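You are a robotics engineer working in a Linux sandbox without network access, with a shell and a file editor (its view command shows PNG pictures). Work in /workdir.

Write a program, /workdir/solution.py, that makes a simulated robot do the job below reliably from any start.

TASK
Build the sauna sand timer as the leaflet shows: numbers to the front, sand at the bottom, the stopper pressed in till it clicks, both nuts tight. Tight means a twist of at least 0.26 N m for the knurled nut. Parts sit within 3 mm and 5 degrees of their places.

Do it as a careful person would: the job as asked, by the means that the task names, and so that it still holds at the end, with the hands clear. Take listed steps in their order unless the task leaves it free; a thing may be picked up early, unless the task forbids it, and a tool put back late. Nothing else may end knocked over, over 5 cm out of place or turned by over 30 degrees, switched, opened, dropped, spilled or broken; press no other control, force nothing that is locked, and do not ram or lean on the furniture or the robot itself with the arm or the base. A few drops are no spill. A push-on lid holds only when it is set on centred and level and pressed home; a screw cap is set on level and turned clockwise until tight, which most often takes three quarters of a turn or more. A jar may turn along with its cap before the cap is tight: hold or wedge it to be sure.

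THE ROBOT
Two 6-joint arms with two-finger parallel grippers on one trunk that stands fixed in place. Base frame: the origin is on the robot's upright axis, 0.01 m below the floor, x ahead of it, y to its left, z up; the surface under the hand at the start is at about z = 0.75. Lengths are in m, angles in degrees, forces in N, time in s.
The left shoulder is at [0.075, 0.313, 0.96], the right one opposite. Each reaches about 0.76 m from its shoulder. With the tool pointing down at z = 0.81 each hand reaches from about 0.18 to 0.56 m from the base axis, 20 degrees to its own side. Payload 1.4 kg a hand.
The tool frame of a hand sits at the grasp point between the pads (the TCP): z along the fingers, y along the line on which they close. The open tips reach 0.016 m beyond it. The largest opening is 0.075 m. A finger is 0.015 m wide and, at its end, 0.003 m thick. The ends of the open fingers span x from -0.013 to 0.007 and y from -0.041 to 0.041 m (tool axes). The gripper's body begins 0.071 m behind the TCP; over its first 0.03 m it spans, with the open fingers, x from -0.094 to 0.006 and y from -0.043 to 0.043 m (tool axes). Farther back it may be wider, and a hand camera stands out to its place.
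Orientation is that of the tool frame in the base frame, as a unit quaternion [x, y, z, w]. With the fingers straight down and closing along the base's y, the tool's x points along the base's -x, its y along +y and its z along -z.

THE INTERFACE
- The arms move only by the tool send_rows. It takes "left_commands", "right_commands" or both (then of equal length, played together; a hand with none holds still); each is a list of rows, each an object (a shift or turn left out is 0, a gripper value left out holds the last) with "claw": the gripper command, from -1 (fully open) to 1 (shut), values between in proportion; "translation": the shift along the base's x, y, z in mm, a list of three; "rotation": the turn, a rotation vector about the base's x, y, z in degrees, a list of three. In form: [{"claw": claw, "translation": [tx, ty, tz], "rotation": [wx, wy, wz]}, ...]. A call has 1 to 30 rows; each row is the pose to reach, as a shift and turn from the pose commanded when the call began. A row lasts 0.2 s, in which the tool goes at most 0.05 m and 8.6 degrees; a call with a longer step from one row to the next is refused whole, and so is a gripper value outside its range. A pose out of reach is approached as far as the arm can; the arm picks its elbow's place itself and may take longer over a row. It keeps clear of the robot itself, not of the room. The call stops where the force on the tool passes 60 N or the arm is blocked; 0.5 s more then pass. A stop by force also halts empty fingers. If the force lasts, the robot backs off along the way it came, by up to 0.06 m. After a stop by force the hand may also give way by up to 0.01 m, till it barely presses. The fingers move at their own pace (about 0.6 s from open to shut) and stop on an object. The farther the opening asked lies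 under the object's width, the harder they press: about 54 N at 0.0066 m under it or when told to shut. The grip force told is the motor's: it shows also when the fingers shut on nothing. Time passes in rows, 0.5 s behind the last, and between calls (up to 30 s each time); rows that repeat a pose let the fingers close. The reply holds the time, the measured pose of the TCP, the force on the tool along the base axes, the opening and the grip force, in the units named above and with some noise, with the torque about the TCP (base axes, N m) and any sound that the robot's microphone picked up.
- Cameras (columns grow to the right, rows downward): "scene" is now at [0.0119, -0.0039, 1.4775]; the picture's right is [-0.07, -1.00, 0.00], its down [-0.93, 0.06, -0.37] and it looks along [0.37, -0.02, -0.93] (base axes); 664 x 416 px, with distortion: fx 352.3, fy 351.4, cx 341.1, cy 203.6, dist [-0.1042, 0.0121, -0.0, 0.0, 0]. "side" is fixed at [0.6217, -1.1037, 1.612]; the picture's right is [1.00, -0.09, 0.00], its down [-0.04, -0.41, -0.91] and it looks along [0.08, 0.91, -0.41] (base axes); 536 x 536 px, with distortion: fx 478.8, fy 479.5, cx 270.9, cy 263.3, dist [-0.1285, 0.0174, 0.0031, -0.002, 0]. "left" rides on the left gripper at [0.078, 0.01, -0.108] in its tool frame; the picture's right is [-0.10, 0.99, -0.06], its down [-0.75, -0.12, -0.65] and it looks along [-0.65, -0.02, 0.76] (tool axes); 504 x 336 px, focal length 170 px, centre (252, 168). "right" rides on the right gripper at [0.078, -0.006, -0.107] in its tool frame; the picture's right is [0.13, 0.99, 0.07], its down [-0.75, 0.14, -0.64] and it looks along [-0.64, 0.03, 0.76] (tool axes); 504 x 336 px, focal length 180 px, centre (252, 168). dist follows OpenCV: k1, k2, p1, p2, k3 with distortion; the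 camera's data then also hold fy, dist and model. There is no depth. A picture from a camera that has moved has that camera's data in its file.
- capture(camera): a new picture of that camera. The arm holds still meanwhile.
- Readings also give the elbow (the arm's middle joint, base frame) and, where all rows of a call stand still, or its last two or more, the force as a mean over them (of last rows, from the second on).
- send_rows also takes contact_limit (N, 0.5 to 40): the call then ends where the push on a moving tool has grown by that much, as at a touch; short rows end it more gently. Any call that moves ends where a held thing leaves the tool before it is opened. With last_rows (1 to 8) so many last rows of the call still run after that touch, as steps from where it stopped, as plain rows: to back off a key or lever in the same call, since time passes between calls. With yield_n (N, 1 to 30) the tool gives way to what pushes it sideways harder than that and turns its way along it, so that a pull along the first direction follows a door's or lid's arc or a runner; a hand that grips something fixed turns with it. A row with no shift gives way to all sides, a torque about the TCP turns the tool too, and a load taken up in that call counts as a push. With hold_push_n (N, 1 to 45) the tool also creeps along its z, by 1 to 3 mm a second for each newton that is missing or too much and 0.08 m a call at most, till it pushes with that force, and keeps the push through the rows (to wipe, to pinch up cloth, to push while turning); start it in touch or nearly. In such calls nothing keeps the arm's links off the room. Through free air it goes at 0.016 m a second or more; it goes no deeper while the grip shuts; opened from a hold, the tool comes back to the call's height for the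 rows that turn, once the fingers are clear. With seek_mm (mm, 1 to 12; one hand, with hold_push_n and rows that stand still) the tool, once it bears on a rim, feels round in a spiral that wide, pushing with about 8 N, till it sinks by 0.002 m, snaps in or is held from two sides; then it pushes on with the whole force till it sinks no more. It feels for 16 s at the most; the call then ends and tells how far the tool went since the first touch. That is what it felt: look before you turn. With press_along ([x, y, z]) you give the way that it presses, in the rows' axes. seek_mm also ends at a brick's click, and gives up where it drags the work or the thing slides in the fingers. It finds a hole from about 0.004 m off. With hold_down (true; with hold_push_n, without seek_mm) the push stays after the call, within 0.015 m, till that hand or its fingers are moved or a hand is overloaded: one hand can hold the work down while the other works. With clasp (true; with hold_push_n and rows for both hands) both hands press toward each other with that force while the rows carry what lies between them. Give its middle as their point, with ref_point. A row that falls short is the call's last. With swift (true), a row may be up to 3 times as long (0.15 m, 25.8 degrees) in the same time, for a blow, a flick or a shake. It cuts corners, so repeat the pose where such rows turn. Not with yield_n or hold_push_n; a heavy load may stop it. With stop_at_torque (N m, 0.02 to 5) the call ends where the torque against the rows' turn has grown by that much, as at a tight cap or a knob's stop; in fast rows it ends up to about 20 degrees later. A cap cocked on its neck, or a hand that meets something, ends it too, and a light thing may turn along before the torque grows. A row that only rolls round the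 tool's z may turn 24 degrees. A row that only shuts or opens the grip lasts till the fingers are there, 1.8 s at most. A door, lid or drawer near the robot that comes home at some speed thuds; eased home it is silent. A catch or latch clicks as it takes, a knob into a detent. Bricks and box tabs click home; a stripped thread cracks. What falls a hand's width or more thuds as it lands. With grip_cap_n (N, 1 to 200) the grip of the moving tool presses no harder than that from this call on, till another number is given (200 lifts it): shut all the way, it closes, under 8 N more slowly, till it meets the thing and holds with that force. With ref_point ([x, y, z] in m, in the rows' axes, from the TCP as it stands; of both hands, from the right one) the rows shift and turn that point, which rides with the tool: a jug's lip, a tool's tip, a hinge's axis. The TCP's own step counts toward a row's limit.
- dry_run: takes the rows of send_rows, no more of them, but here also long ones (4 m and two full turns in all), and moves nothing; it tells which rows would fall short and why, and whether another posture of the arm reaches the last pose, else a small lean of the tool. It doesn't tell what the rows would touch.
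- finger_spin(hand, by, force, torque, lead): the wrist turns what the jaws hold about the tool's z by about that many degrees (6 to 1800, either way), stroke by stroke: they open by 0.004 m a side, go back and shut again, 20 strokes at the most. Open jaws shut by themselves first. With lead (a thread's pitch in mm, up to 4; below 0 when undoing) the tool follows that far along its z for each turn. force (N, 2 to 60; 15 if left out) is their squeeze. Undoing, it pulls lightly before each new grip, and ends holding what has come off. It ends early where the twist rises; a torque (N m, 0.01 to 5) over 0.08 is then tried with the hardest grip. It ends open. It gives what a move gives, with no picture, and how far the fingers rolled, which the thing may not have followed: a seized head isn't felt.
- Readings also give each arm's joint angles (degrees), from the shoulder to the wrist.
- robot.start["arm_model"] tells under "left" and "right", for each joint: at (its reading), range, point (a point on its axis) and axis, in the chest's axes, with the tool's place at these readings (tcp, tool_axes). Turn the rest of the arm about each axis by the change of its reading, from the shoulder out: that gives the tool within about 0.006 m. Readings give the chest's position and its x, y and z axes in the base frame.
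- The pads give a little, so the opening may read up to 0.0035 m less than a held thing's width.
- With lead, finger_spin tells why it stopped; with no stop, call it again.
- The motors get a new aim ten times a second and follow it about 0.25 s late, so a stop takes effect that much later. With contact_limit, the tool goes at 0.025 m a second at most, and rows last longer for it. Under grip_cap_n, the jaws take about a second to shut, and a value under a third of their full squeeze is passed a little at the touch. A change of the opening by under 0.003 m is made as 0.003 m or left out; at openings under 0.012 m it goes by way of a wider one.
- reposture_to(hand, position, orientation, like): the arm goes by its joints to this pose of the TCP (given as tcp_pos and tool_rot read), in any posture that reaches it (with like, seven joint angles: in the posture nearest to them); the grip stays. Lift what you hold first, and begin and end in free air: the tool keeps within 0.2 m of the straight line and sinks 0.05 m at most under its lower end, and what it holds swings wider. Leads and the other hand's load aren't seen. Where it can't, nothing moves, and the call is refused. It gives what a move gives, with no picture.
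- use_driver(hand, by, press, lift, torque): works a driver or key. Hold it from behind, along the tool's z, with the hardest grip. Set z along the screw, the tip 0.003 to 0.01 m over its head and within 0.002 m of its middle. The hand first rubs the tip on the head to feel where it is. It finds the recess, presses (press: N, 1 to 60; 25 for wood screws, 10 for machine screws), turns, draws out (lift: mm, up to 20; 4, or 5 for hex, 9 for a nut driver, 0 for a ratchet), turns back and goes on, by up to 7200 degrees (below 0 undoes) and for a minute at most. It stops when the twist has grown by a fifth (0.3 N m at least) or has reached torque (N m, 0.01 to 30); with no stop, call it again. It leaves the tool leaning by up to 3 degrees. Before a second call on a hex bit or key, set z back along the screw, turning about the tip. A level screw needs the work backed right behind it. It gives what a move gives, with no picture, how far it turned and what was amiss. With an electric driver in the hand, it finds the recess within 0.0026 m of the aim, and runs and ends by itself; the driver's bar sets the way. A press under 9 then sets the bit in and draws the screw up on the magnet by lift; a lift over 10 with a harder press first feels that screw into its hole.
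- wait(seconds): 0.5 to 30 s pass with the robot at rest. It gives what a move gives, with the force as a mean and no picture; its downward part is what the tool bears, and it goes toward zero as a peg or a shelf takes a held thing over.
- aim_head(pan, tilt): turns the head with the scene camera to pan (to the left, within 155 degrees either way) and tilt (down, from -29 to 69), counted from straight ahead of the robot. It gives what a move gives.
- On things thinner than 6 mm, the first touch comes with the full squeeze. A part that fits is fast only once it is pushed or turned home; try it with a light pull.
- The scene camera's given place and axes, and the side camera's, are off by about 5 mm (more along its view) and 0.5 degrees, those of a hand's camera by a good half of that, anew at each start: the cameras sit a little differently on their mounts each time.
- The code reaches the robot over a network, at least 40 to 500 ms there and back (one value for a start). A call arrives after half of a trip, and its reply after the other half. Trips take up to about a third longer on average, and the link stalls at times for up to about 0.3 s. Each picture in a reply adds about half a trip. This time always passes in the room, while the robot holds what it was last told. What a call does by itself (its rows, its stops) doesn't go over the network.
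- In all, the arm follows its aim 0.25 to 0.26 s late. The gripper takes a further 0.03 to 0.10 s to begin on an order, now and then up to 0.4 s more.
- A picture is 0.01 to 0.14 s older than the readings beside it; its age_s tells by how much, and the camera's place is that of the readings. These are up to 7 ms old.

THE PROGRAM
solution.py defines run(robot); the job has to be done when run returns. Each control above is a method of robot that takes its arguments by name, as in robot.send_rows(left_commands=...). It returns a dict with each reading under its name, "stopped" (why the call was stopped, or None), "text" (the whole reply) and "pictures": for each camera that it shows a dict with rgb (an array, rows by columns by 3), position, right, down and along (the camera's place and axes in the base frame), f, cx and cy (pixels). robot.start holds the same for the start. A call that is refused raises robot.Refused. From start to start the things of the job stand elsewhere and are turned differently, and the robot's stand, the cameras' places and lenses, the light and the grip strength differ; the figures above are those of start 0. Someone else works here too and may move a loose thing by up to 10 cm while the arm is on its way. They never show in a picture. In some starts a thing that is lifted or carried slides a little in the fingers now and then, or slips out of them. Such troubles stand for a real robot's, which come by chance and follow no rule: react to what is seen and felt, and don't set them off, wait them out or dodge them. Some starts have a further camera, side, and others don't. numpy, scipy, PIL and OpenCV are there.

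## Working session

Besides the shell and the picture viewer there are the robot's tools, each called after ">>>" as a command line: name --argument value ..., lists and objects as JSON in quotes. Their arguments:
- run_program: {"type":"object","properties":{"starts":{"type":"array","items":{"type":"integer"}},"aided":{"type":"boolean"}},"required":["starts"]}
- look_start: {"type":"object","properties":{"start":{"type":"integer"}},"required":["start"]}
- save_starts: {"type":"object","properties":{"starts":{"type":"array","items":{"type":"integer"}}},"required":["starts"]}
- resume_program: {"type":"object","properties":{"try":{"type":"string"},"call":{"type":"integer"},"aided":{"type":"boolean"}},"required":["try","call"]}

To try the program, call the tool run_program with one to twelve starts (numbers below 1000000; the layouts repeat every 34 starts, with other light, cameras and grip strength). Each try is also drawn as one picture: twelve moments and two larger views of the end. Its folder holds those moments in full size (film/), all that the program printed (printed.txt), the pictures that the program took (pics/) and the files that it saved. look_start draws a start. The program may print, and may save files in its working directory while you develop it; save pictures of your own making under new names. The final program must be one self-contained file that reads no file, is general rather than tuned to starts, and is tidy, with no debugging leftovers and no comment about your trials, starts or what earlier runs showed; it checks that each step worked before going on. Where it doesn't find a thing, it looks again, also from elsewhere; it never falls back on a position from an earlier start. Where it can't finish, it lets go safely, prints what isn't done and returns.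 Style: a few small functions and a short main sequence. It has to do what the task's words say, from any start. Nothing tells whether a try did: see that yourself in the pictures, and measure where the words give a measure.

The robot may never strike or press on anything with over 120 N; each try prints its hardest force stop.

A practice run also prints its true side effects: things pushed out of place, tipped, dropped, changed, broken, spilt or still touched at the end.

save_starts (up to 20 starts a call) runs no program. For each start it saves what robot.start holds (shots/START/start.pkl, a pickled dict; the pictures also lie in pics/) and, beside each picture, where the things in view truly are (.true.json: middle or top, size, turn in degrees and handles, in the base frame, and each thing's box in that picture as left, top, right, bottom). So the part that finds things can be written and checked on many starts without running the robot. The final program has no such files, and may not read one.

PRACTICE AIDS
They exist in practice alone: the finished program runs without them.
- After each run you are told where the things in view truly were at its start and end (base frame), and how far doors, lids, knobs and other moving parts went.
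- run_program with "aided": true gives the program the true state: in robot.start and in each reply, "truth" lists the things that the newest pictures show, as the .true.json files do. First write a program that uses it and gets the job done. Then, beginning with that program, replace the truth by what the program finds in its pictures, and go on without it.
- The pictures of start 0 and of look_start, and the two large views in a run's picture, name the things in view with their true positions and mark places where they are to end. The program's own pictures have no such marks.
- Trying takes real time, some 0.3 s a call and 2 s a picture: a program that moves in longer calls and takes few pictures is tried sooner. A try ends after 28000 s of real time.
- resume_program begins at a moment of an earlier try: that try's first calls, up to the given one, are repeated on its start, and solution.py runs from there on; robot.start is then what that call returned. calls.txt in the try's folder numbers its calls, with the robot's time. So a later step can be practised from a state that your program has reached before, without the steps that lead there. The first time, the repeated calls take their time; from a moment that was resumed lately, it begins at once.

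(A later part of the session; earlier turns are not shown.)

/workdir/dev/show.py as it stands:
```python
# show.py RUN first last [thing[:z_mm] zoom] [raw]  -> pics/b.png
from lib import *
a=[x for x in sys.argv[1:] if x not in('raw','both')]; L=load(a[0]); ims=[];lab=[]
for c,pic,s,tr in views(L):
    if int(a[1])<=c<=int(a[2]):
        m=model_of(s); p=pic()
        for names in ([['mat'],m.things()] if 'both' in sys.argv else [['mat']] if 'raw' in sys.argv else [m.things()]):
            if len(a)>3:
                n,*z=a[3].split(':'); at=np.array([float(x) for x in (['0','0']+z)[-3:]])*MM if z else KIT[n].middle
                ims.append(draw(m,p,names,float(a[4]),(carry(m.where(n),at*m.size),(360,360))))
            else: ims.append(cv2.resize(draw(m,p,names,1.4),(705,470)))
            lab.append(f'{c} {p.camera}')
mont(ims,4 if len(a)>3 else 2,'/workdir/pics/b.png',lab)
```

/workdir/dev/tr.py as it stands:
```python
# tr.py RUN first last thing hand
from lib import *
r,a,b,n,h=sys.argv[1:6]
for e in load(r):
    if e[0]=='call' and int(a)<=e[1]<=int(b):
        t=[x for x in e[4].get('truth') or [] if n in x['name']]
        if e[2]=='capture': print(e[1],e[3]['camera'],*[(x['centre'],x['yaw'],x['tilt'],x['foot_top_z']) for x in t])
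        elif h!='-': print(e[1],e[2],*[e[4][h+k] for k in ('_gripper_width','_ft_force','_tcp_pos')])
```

```bash
cd /workdir/dev && export OMP_NUM_THREADS=1 OPENBLAS_NUM_THREADS=1 && tail -n1 ../runs/038*/log.txt; for s in 28 1; do ls ../runs/038_start$s/pics/*.png | wc -l; done; ls -la --time-style=full-iso ../runs/038_start28 ../runs/038_start1 | cut -c24-; ls -l --time-style=full-iso ../runs/038_start28/pics/*.png | awk 'NR%40==0{print $7,$9}'; head -30 ../runs/038_start28/calls.txt | cut -c1-100; free -g; python tr.py 1 105 250 scale - | grep left | uniq -f1 | head -12;  python tr.py 1 240 250 glass -; python show.py 1 118 165 base:0:0:60 2.0
```

```text
==> ../runs/038_start1/log.txt <==
[1838] cpu 182

==> ../runs/038_start28/log.txt <==
[1083] cpu 109
267
266


nt      4096 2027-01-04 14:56:01.954375166 +0000 .
nt      4096 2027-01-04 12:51:23.298017639 +0000 ..
nt     41197 1970-01-01 00:00:00.000000000 +0000 calls.txt
nt      4096 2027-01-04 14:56:01.802375159 +0000 film
nt   1816033 1970-01-01 00:00:00.000000000 +0000 film.png
nt 439609334 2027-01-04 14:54:47.534371608 +0000 log.pkl
nt     97343 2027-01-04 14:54:46.034371536 +0000 log.txt
nt     20480 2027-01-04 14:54:35.927183580 +0000 pics
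nt       846 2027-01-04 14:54:46.034371536 +0000 printed.txt
nt     89157 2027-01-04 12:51:23.303276059 +0000 solution.py



nt      4096 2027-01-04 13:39:30.218155652 +0000 .
nt      4096 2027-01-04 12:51:23.298017639 +0000 ..
nt     23044 1970-01-01 00:00:00.000000000 +0000 calls.txt
nt      4096 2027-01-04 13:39:30.122155648 +0000 film
nt   1861513 1970-01-01 00:00:00.000000000 +0000 film.png
nt 315187451 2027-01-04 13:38:15.018152057 +0000 log.pkl
nt     58463 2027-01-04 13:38:13.710151995 +0000 log.txt
nt     20480 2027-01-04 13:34:23.407628418 +0000 pics
nt       330 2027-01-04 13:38:13.710151995 +0000 printed.txt
nt     89157 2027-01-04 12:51:11.699458338 +0000 solution.py
00:00:00.000000000 ../runs/038_start28/pics/1040_right.png
00:00:00.000000000 ../runs/038_start28/pics/244_right.png
00:00:00.000000000 ../runs/038_start28/pics/395_left.png
00:00:00.000000000 ../runs/038_start28/pics/555_left.png
00:00:00.000000000 ../runs/038_start28/pics/701_left.png
00:00:00.000000000 ../runs/038_start28/pics/864_left.png
1 2.5 s send_rows
2 6.1 s send_rows
3 7.6 s aim_head
4 8.3 s capture
5 14.5 s send_rows
6 15.1 s capture
7 18.6 s send_rows
8 19.0 s capture
9 22.9 s send_rows
10 23.5 s capture
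11 27.9 s send_rows
12 28.4 s capture
13 31.9 s send_rows
14 32.3 s capture
15 36.3 s send_rows
16 36.8 s capture
17 41.2 s send_rows
18 44.9 s send_rows
19 46.5 s wait
20 47.0 s capture
21 52.6 s send_rows
22 54.1 s wait
23 54.7 s capture
24 57.1 s send_rows
25 61.1 s send_rows
26 62.6 s wait
27 63.1 s capture
28 66.1 s send_rows
29 68.2 s send_rows
30 70.0 s send_rows
               total        used        free      shared  buff/cache   available
Mem:               3           0           3           0           0           3
Swap:              0           0           0
107 left ([0.574, -0.045, 0.818], -82.0, 1, [0.766, 0.87])
115 left ([0.574, -0.046, 0.817], -82.0, 1, [0.764, 0.869])
124 left ([0.582, -0.041, 0.796], -84.0, 9, [0.743, 0.848])
130 left ([0.566, -0.043, 0.764], -85.0, 90, [0.762, 0.767])
```

View /workdir/pics/b.png

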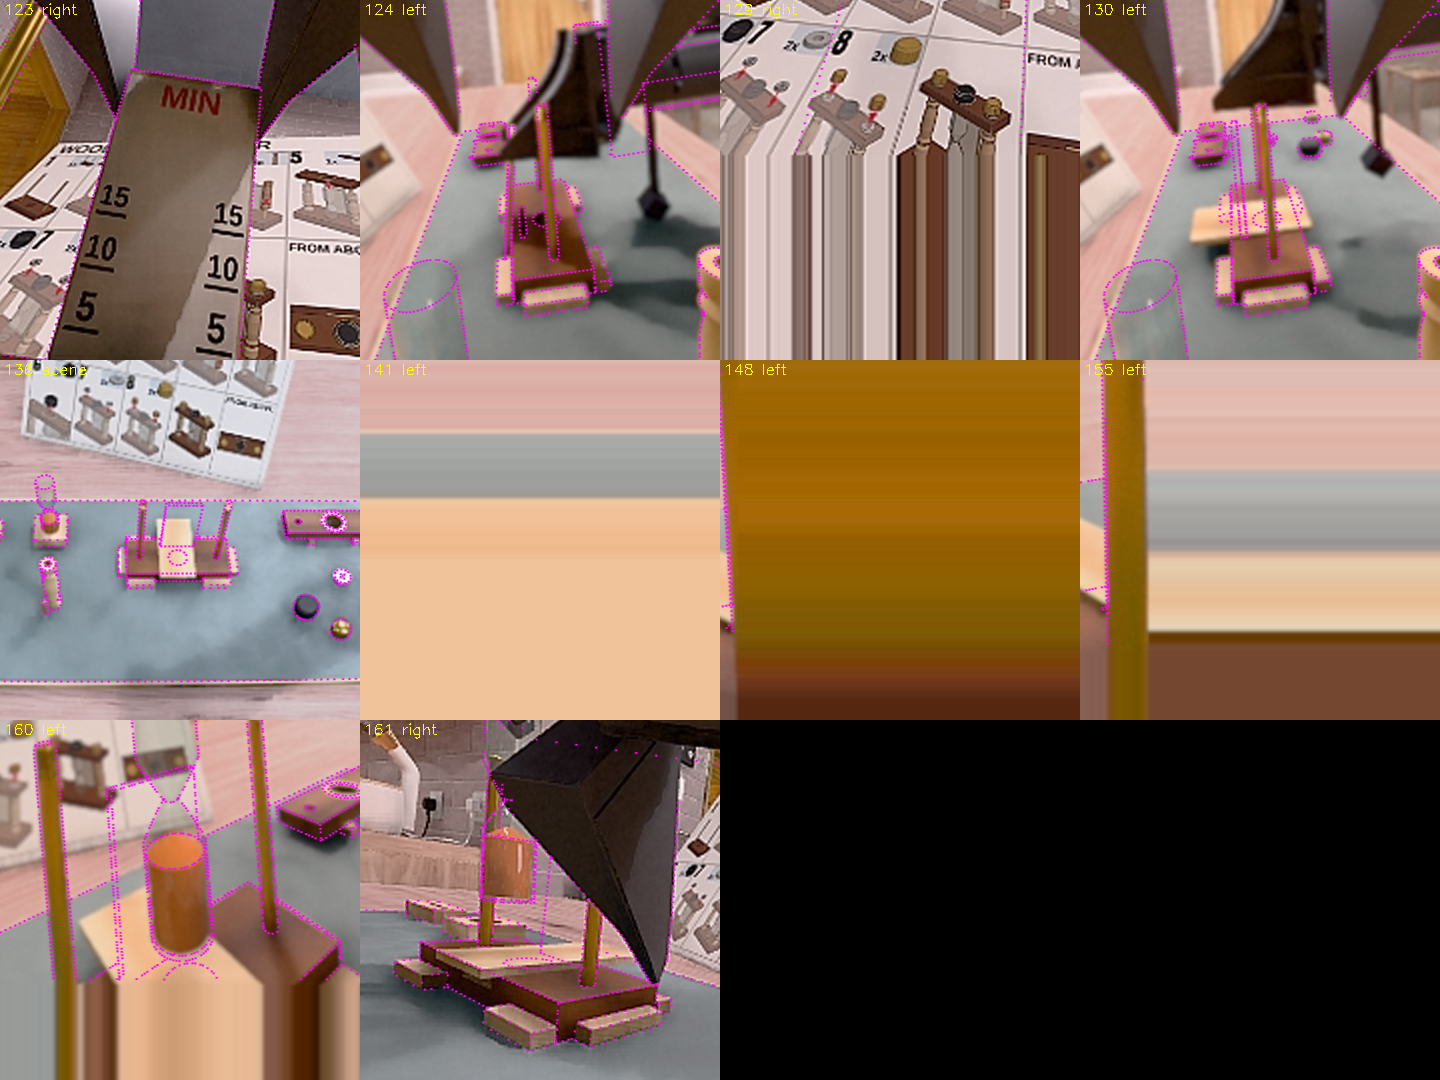

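```bash
cd /workdir/dev && export OMP_NUM_THREADS=1 OPENBLAS_NUM_THREADS=1 && awk -F'[][]' '$2>=222 && $2<=283' ../runs/038_start28/log.txt | grep -v -e confirm -e sight | cut -c1-110 | tail -42; python show.py 28 248 282 base:56:-3:146 5 both
```

```text
[231]    lower (-1.0 -0.8 -5.8) 6.0 (0.2 -0.5 2.2)
[232] STUCK (-1.5 1.2 5.8) (0.1 0.6 3.3)
[236]    settle 1.01 -2.26 -19.48 (-0.2 0.6 0.3) 4.58
[237]    settle -2.28 -2.35 -14.71 (-0.2 0.6 0.3) 10.78
[238]    settle -1.88 -2.51 -7.96 (-0.1 0.5 0.2) 12.28
[239]    settle -0.4 -2.44 -2.16 (-0.1 0.3 0.3) 11.26
[240]    settle 0.06 -1.88 -0.36 (-0.1 0.1 0.2) 11.04
[241]    settle -0.13 -0.48 0.19 (-0.4 0.1 -0.1) 10.54
[244] held (49.4 -0.2 65.4) (0.4 0.8 10.1) (0.4 -0.3 0.0)
[244]    settle -0.04 -0.93 -5.14 (-0.4 0.3 -0.0) 10.45
[245]    settle 0.53 -0.85 -1.58 (-0.3 0.2 -0.0) 10.13
[246]    settle 0.7 0.13 0.77 (-0.3 -0.2 -0.2) 9.04
[249] held (49.5 -0.1 65.3) (0.4 -0.2 4.2) (0.4 0.2 0.1)
[249]    settle 0.46 -0.05 -1.22 (-0.4 -0.2 -0.1) 9.04
[250]    settle 0.45 -0.02 -0.81 (-0.4 -0.2 -0.1) 9.65
[253] held (49.5 -0.1 65.3) (0.5 -0.2 3.6) (0.5 0.2 0.1)
[253]    settle 0.52 0.02 -0.63 (-0.5 -0.2 -0.1) 9.64
[253]    lower (0.5 0.3 -8.1) 9.64 (0.0 -1.1 -0.5)
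[254]    lower (0.0 -0.1 -8.1) 12.62 (-0.1 -0.8 0.3)
[255]    lower (-0.8 -0.4 -5.4) 12.93 (0.5 0.0 0.4)
[256]    lower (-2.3 -1.5 -5.4) 15.93 (0.4 -0.6 1.4)
[257] STUCK (-2.0 2.8 5.4) (-0.3 -0.1 4.0)
[261]    settle 0.49 -2.38 -17.03 (0.5 -0.8 0.4) 2.14
[262]    settle -0.46 -2.98 -8.8 (0.4 -0.5 0.5) 3.52
[263]    settle 0.72 -2.4 -0.47 (0.6 -0.6 0.4) 0.41
[264]    settle 0.14 -1.94 -0.29 (0.5 -0.4 0.4) 0.28
[265]    settle -0.2 -0.59 -0.46 (0.1 -0.2 0.1) 0.49
[268] held (49.4 -0.2 65.4) (0.1 0.9 10.3) (-0.0 -0.3 -0.1)
[268]    settle -0.28 -0.84 -5.3 (0.0 0.3 0.1) 0.71
[269]    settle 0.05 -0.8 -3.91 (0.1 0.2 0.1) 2.49
[270]    settle 0.43 -0.78 -2.17 (0.0 0.2 0.1) 3.18
[271]    settle 0.0 0.04 -1.28 (-0.0 0.3 -0.0) 3.74
[272]    settle -0.48 0.08 -0.62 (-0.1 0.5 -0.0) 4.04
[275] held (49.4 -0.2 65.5) (-0.3 -0.2 5.4) (0.1 -0.5 -0.0)
[275]    settle -0.21 0.3 -2.41 (-0.1 0.5 0.0) 4.04
[276]    settle -0.49 0.17 -0.62 (-0.2 0.6 0.0) 3.73
[279] held (49.5 -0.1 65.4) (-0.4 -0.2 3.5) (0.3 -0.6 -0.1)
[279]    settle -0.3 0.37 -0.51 (-0.3 0.6 0.1) 3.73
[279]    lower (-0.1 -0.5 -8.0) 3.73 (0.9 1.2 1.1)
[280]    lower (0.2 -0.7 -6.7) 5.43 (0.6 1.6 -0.1)
[281]    lower (-0.5 -1.1 -5.4) 7.03 (1.0 0.9 1.1)
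[282] STUCK (-1.5 0.7 5.5) (0.4 0.8 3.8)
```

View /workdir/pics/b.png

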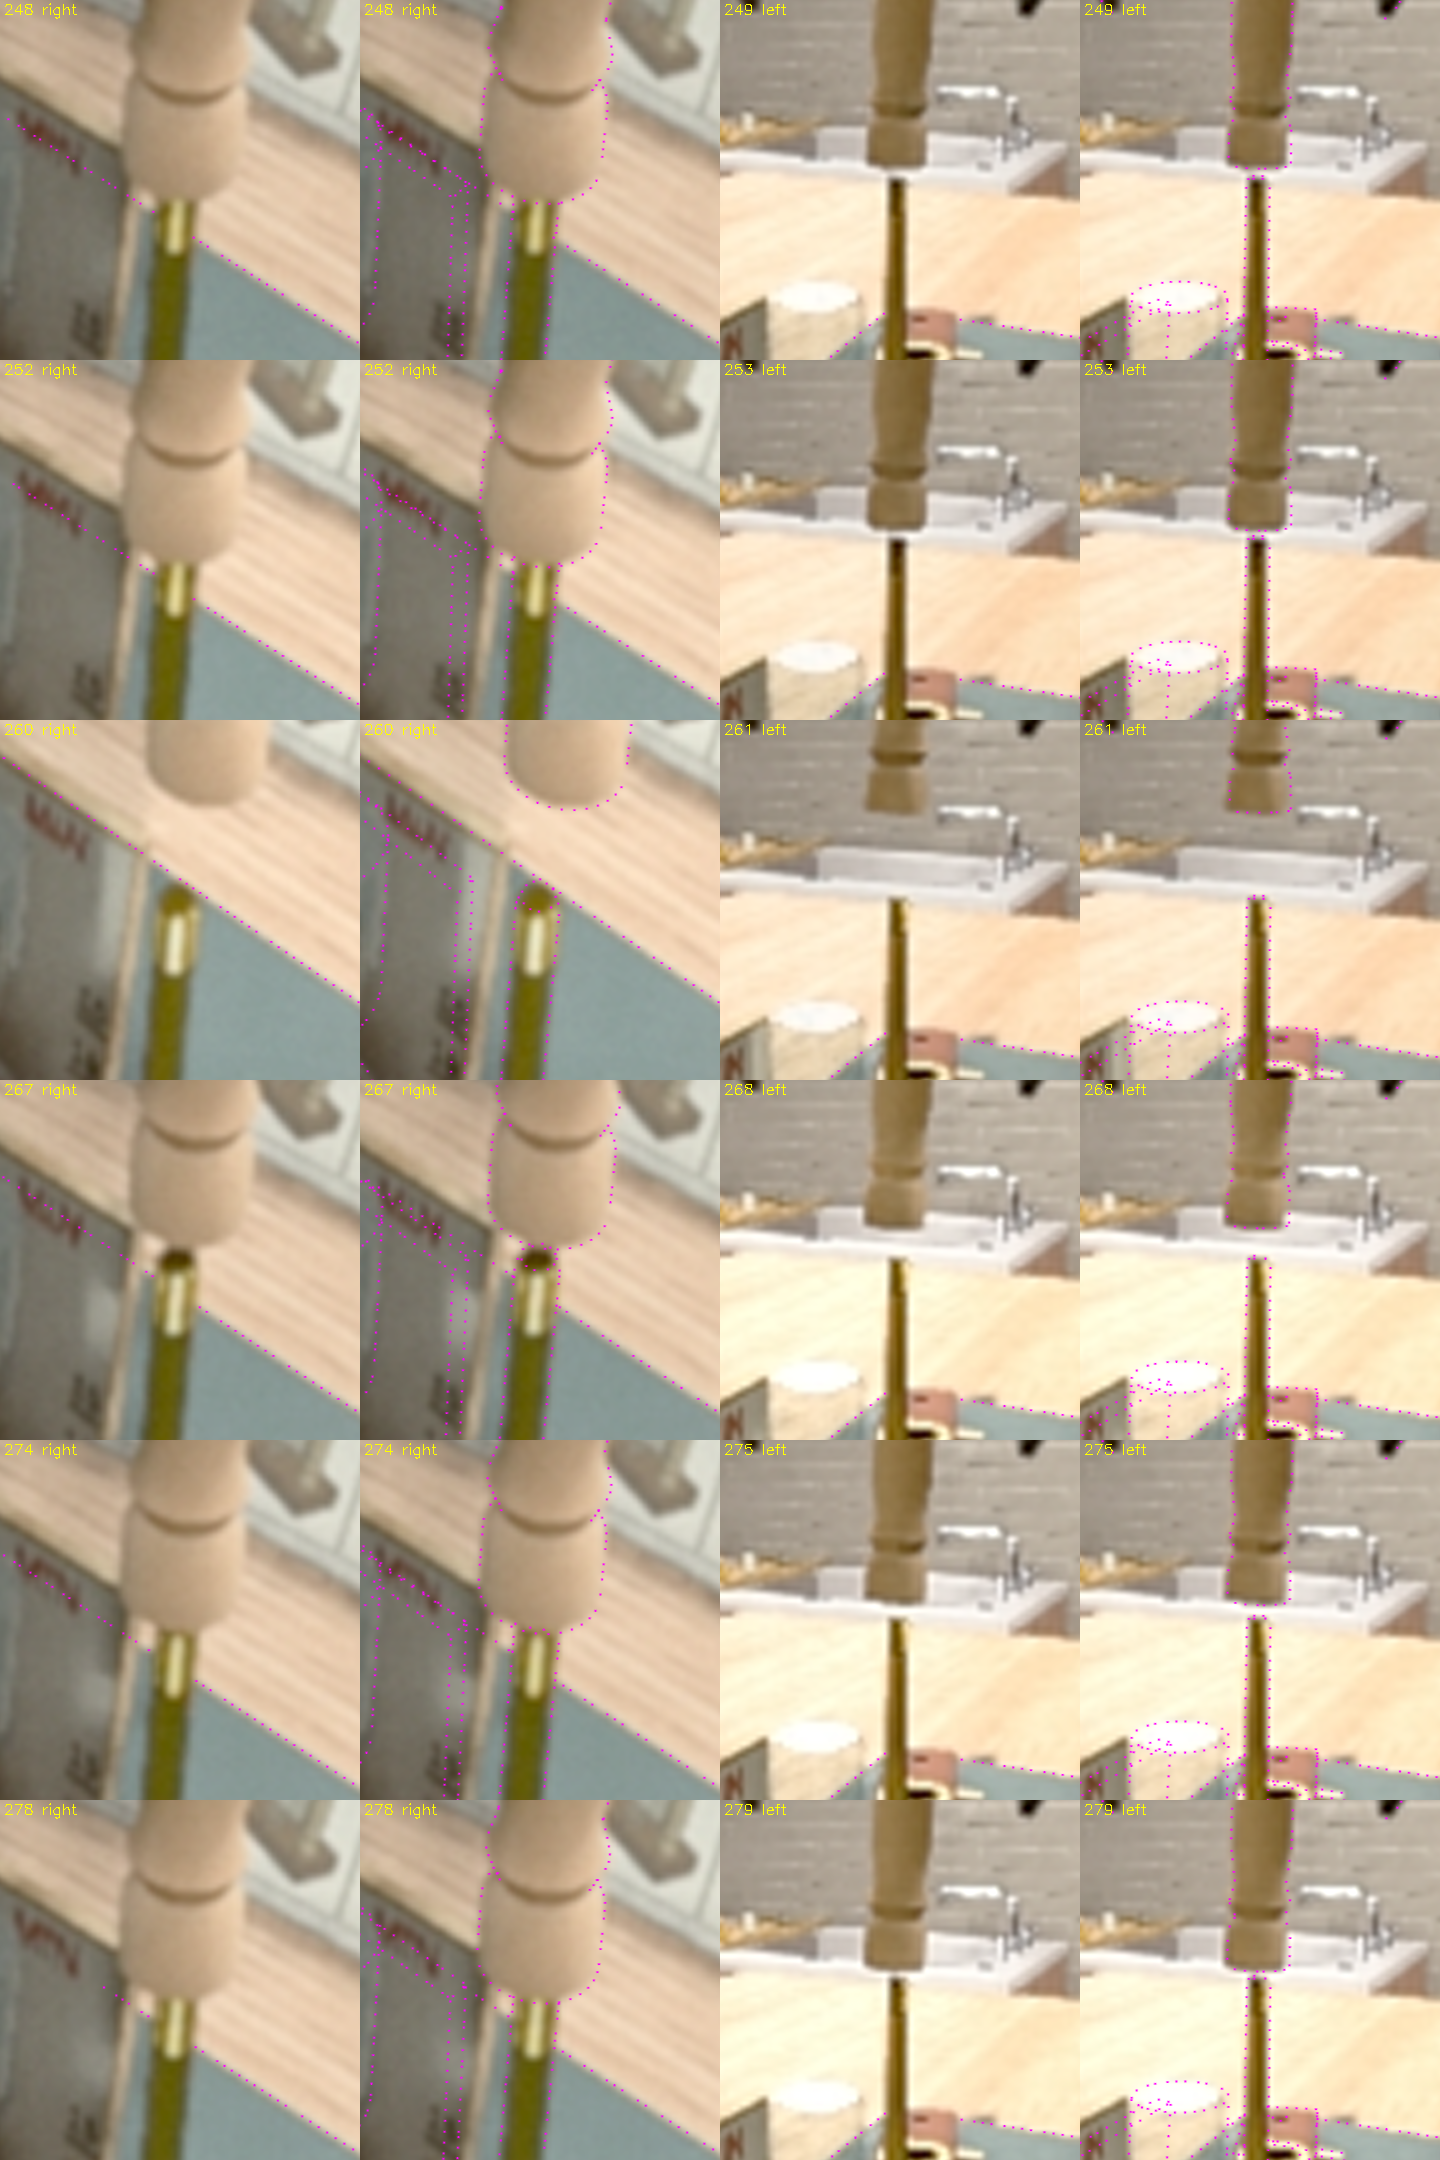

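```bash
cd /workdir; wc -l src/*.py dev/*.py; cat src/00_head.py src/10_arm.py
```

```text
    90 src/00_head.py
    50 src/10_arm.py
   112 src/20_shape.py
    95 src/30_kit.py
    86 src/40_picture.py
   282 src/50_model.py
   154 src/55_find.py
   116 src/60_room.py
   175 src/65_rig.py
    54 src/70_survey.py
   221 src/75_plan.py
   294 src/80_steps.py
    87 src/85_finish.py
    14 dev/a5.py
     7 dev/a5b.py
    15 dev/build.py
    73 dev/cal.py
    38 dev/cal2.py
    54 dev/dbg.py
    78 dev/e1.py
     3 dev/ed.py
     7 dev/err.py
    32 dev/fing.py
    56 dev/fing2.py
    13 dev/gaps.py
    42 dev/geom.py
    17 dev/jerr.py
    46 dev/jerr2.py
    26 dev/kin.py
    15 dev/kp.py
    40 dev/lib.py
    12 dev/m1.py
    29 dev/m2.py
    14 dev/m3.py
    39 dev/m4.py
    16 dev/mont.py
    32 dev/pnp.py
     8 dev/reach.py
    15 dev/rect.py
    61 dev/sfm.py
    13 dev/show.py
     5 dev/t1.py
     8 dev/t2.py
    12 dev/t_bar.py
    26 dev/t_board.py
    15 dev/t_conf.py
    13 dev/t_face.py
    30 dev/t_find.py
    30 dev/t_plan.py
     8 dev/tr.py
    36 dev/u.py
    33 dev/x1.py
    28 dev/x2.py
    58 dev/x3.py
    17 dev/x4.py
    21 dev/x5.py
    53 dev/xlib.py
    15 dev/zoom.py
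  3039 total
"""Builds the sauna sand timer: scale, glass, spindles, crossbar, stopper, washers, nuts.

The arms' readings are some degrees off, so the program keeps a model of the kit and of
these errors, and fits it to the edges in every picture. Each part is looked at before it
is taken, in the hand above its place, and again after it is let go.
"""
import contextlib
import copy
import itertools
from collections import namedtuple
from functools import cached_property
from operator import itemgetter

import cv2
import numpy as np
from scipy.spatial import ConvexHull, KDTree
from scipy.spatial.transform import Rotation

MM = 1e-3
DEG = np.pi / 180
UP = np.array([0.0, 0.0, 1.0])
HANDS = ("left", "right")
SIDE = {"left": 1, "right": -1}
OTHER = {"left": "right", "right": "left"}
score_of = itemgetter(0)


class Trouble(Exception):
    """A step did not work out."""


# ---------------------------------------------------------------- poses

def unit(v):
    return v / np.maximum(np.linalg.norm(v, axis=-1, keepdims=True), 1e-12)


def pose(at=(0, 0, 0), axes=None):
    T = np.eye(4)
    T[:3, 3] = at
    if axes is not None:
        T[:3, :3] = axes
    return T


def turn(axis, angle):
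    """The pose that turns about the x (0), y (1) or z (2) axis."""
    T = np.eye(4)
    i, j = (axis + 1) % 3, (axis + 2) % 3
    T[i, i] = T[j, j] = np.cos(angle)
    T[j, i] = np.sin(angle)
    T[i, j] = -T[j, i]
    return T


def inverse(T):
    return pose(-T[:3, :3].T @ T[:3, 3], T[:3, :3].T)


def carry(T, points):
    return np.asarray(points) @ T[:3, :3].T + T[:3, 3]


def lifted(T, height):
    return pose(UP * height) @ T


def from_step(step):
    return pose(step[:3], Rotation.from_rotvec(step[3:]).as_matrix())


def turn_between(A, B):
    """The rotation vector, in the outer frame, that takes A's axes to B's."""
    return Rotation.from_matrix(B[:3, :3] @ A[:3, :3].T).as_rotvec()


def between(A, B, share):
    axes = Rotation.from_rotvec(turn_between(A, B) * share).as_matrix() @ A[:3, :3]
    return pose(A[:3, 3] + share * (B[:3, 3] - A[:3, 3]), axes)


def heading(T):
    return np.arctan2(T[1, 0], T[0, 0])


def tool_pose(at, yaw, pitch):
    """A tool that points along the yaw and `pitch` below level, its fingers side by side."""
    return pose(at) @ turn(2, yaw) @ turn(1, np.pi / 2 + pitch)


# ---------------------------------------------------------------- the arms' geometry

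JOINT_LOW = np.array([-148, -88, 2, -88, 2, -118]) * DEG
JOINT_HIGH = np.array([173, 118, 175, 88, 178, 118]) * DEG
SHOULDER_OUT, UPPER_ARM, FOREARM, ELBOW_RISE, WRIST = 0.02, 0.264, 0.245, 0.06, 0.074
WRIST_TO_TCP = np.array([0.044, 0.0, 0.1663])
FULL_OPENING = 0.075


def arm_root(hand):
    return np.array([0.06, 0.3 * SIDE[hand], 0.96])


def arm_frames(hand, q):
    """The tool's pose, and each joint's point and axis."""
    s = SIDE[hand]
    links = ((arm_root(hand), 2, -s, 0), ((SHOULDER_OUT, 0, 0), 1, 1, 0),
             ((0, 0, UPPER_ARM), 1, 1, np.pi / 2), ((FOREARM, 0, ELBOW_RISE), 1, 1, 0),
             ((WRIST, 0, 0), 2, s, np.pi / 2), ((0, 0, 0), 0, -s, 0))
    T, points, axes = np.eye(4), [], []
    for angle, (offset, axis, sign, zero) in zip(q, links):
        T = T @ pose(offset) @ turn(axis, sign * (angle - zero))
        points.append(T[:3, 3])
        axes.append(sign * T[:3, axis])
    return T @ turn(1, np.pi / 2) @ pose(WRIST_TO_TCP), np.array(points), np.array(axes)


def corner_angle(a, b, opposite):
    return np.arccos(max(-1, min(1, (a * a + b * b - opposite * opposite) / (2 * a * b))))


def joint_angles(hand, T):
    """The joint angles for a tool pose, and how much of the arm's length is left over."""
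    s, z = SIDE[hand], T[:3, 2]
    wrist = carry(T, -WRIST_TO_TCP) - arm_root(hand)
    swing = np.arctan2(wrist[1], wrist[0])
    ahead, beside = turn(2, swing)[:3, :2].T
    pitch = np.arctan2(-z[2], z @ ahead)
    lean = np.arcsin(np.clip(z @ beside, -1, 1))
    out = wrist @ ahead - SHOULDER_OUT - WRIST * np.cos(pitch)
    rise = wrist[2] + WRIST * np.sin(pitch)
    a, b, d = UPPER_ARM, np.hypot(FOREARM, ELBOW_RISE), np.hypot(out, rise)
    shoulder = np.arctan2(out, rise) - corner_angle(a, d, b)
    elbow = np.pi - corner_angle(a, b, d) + np.arctan2(ELBOW_RISE, FOREARM)
    y = (turn(2, swing) @ turn(1, pitch) @ turn(2, lean))[:3, :3].T @ T[:3, 1]
    q = [-s * swing, shoulder, elbow, pitch - shoulder - elbow + np.pi / 2,
         np.pi / 2 + s * lean, -s * np.arctan2(y[2], y[1])]
    return np.array(q), a + b - d
```

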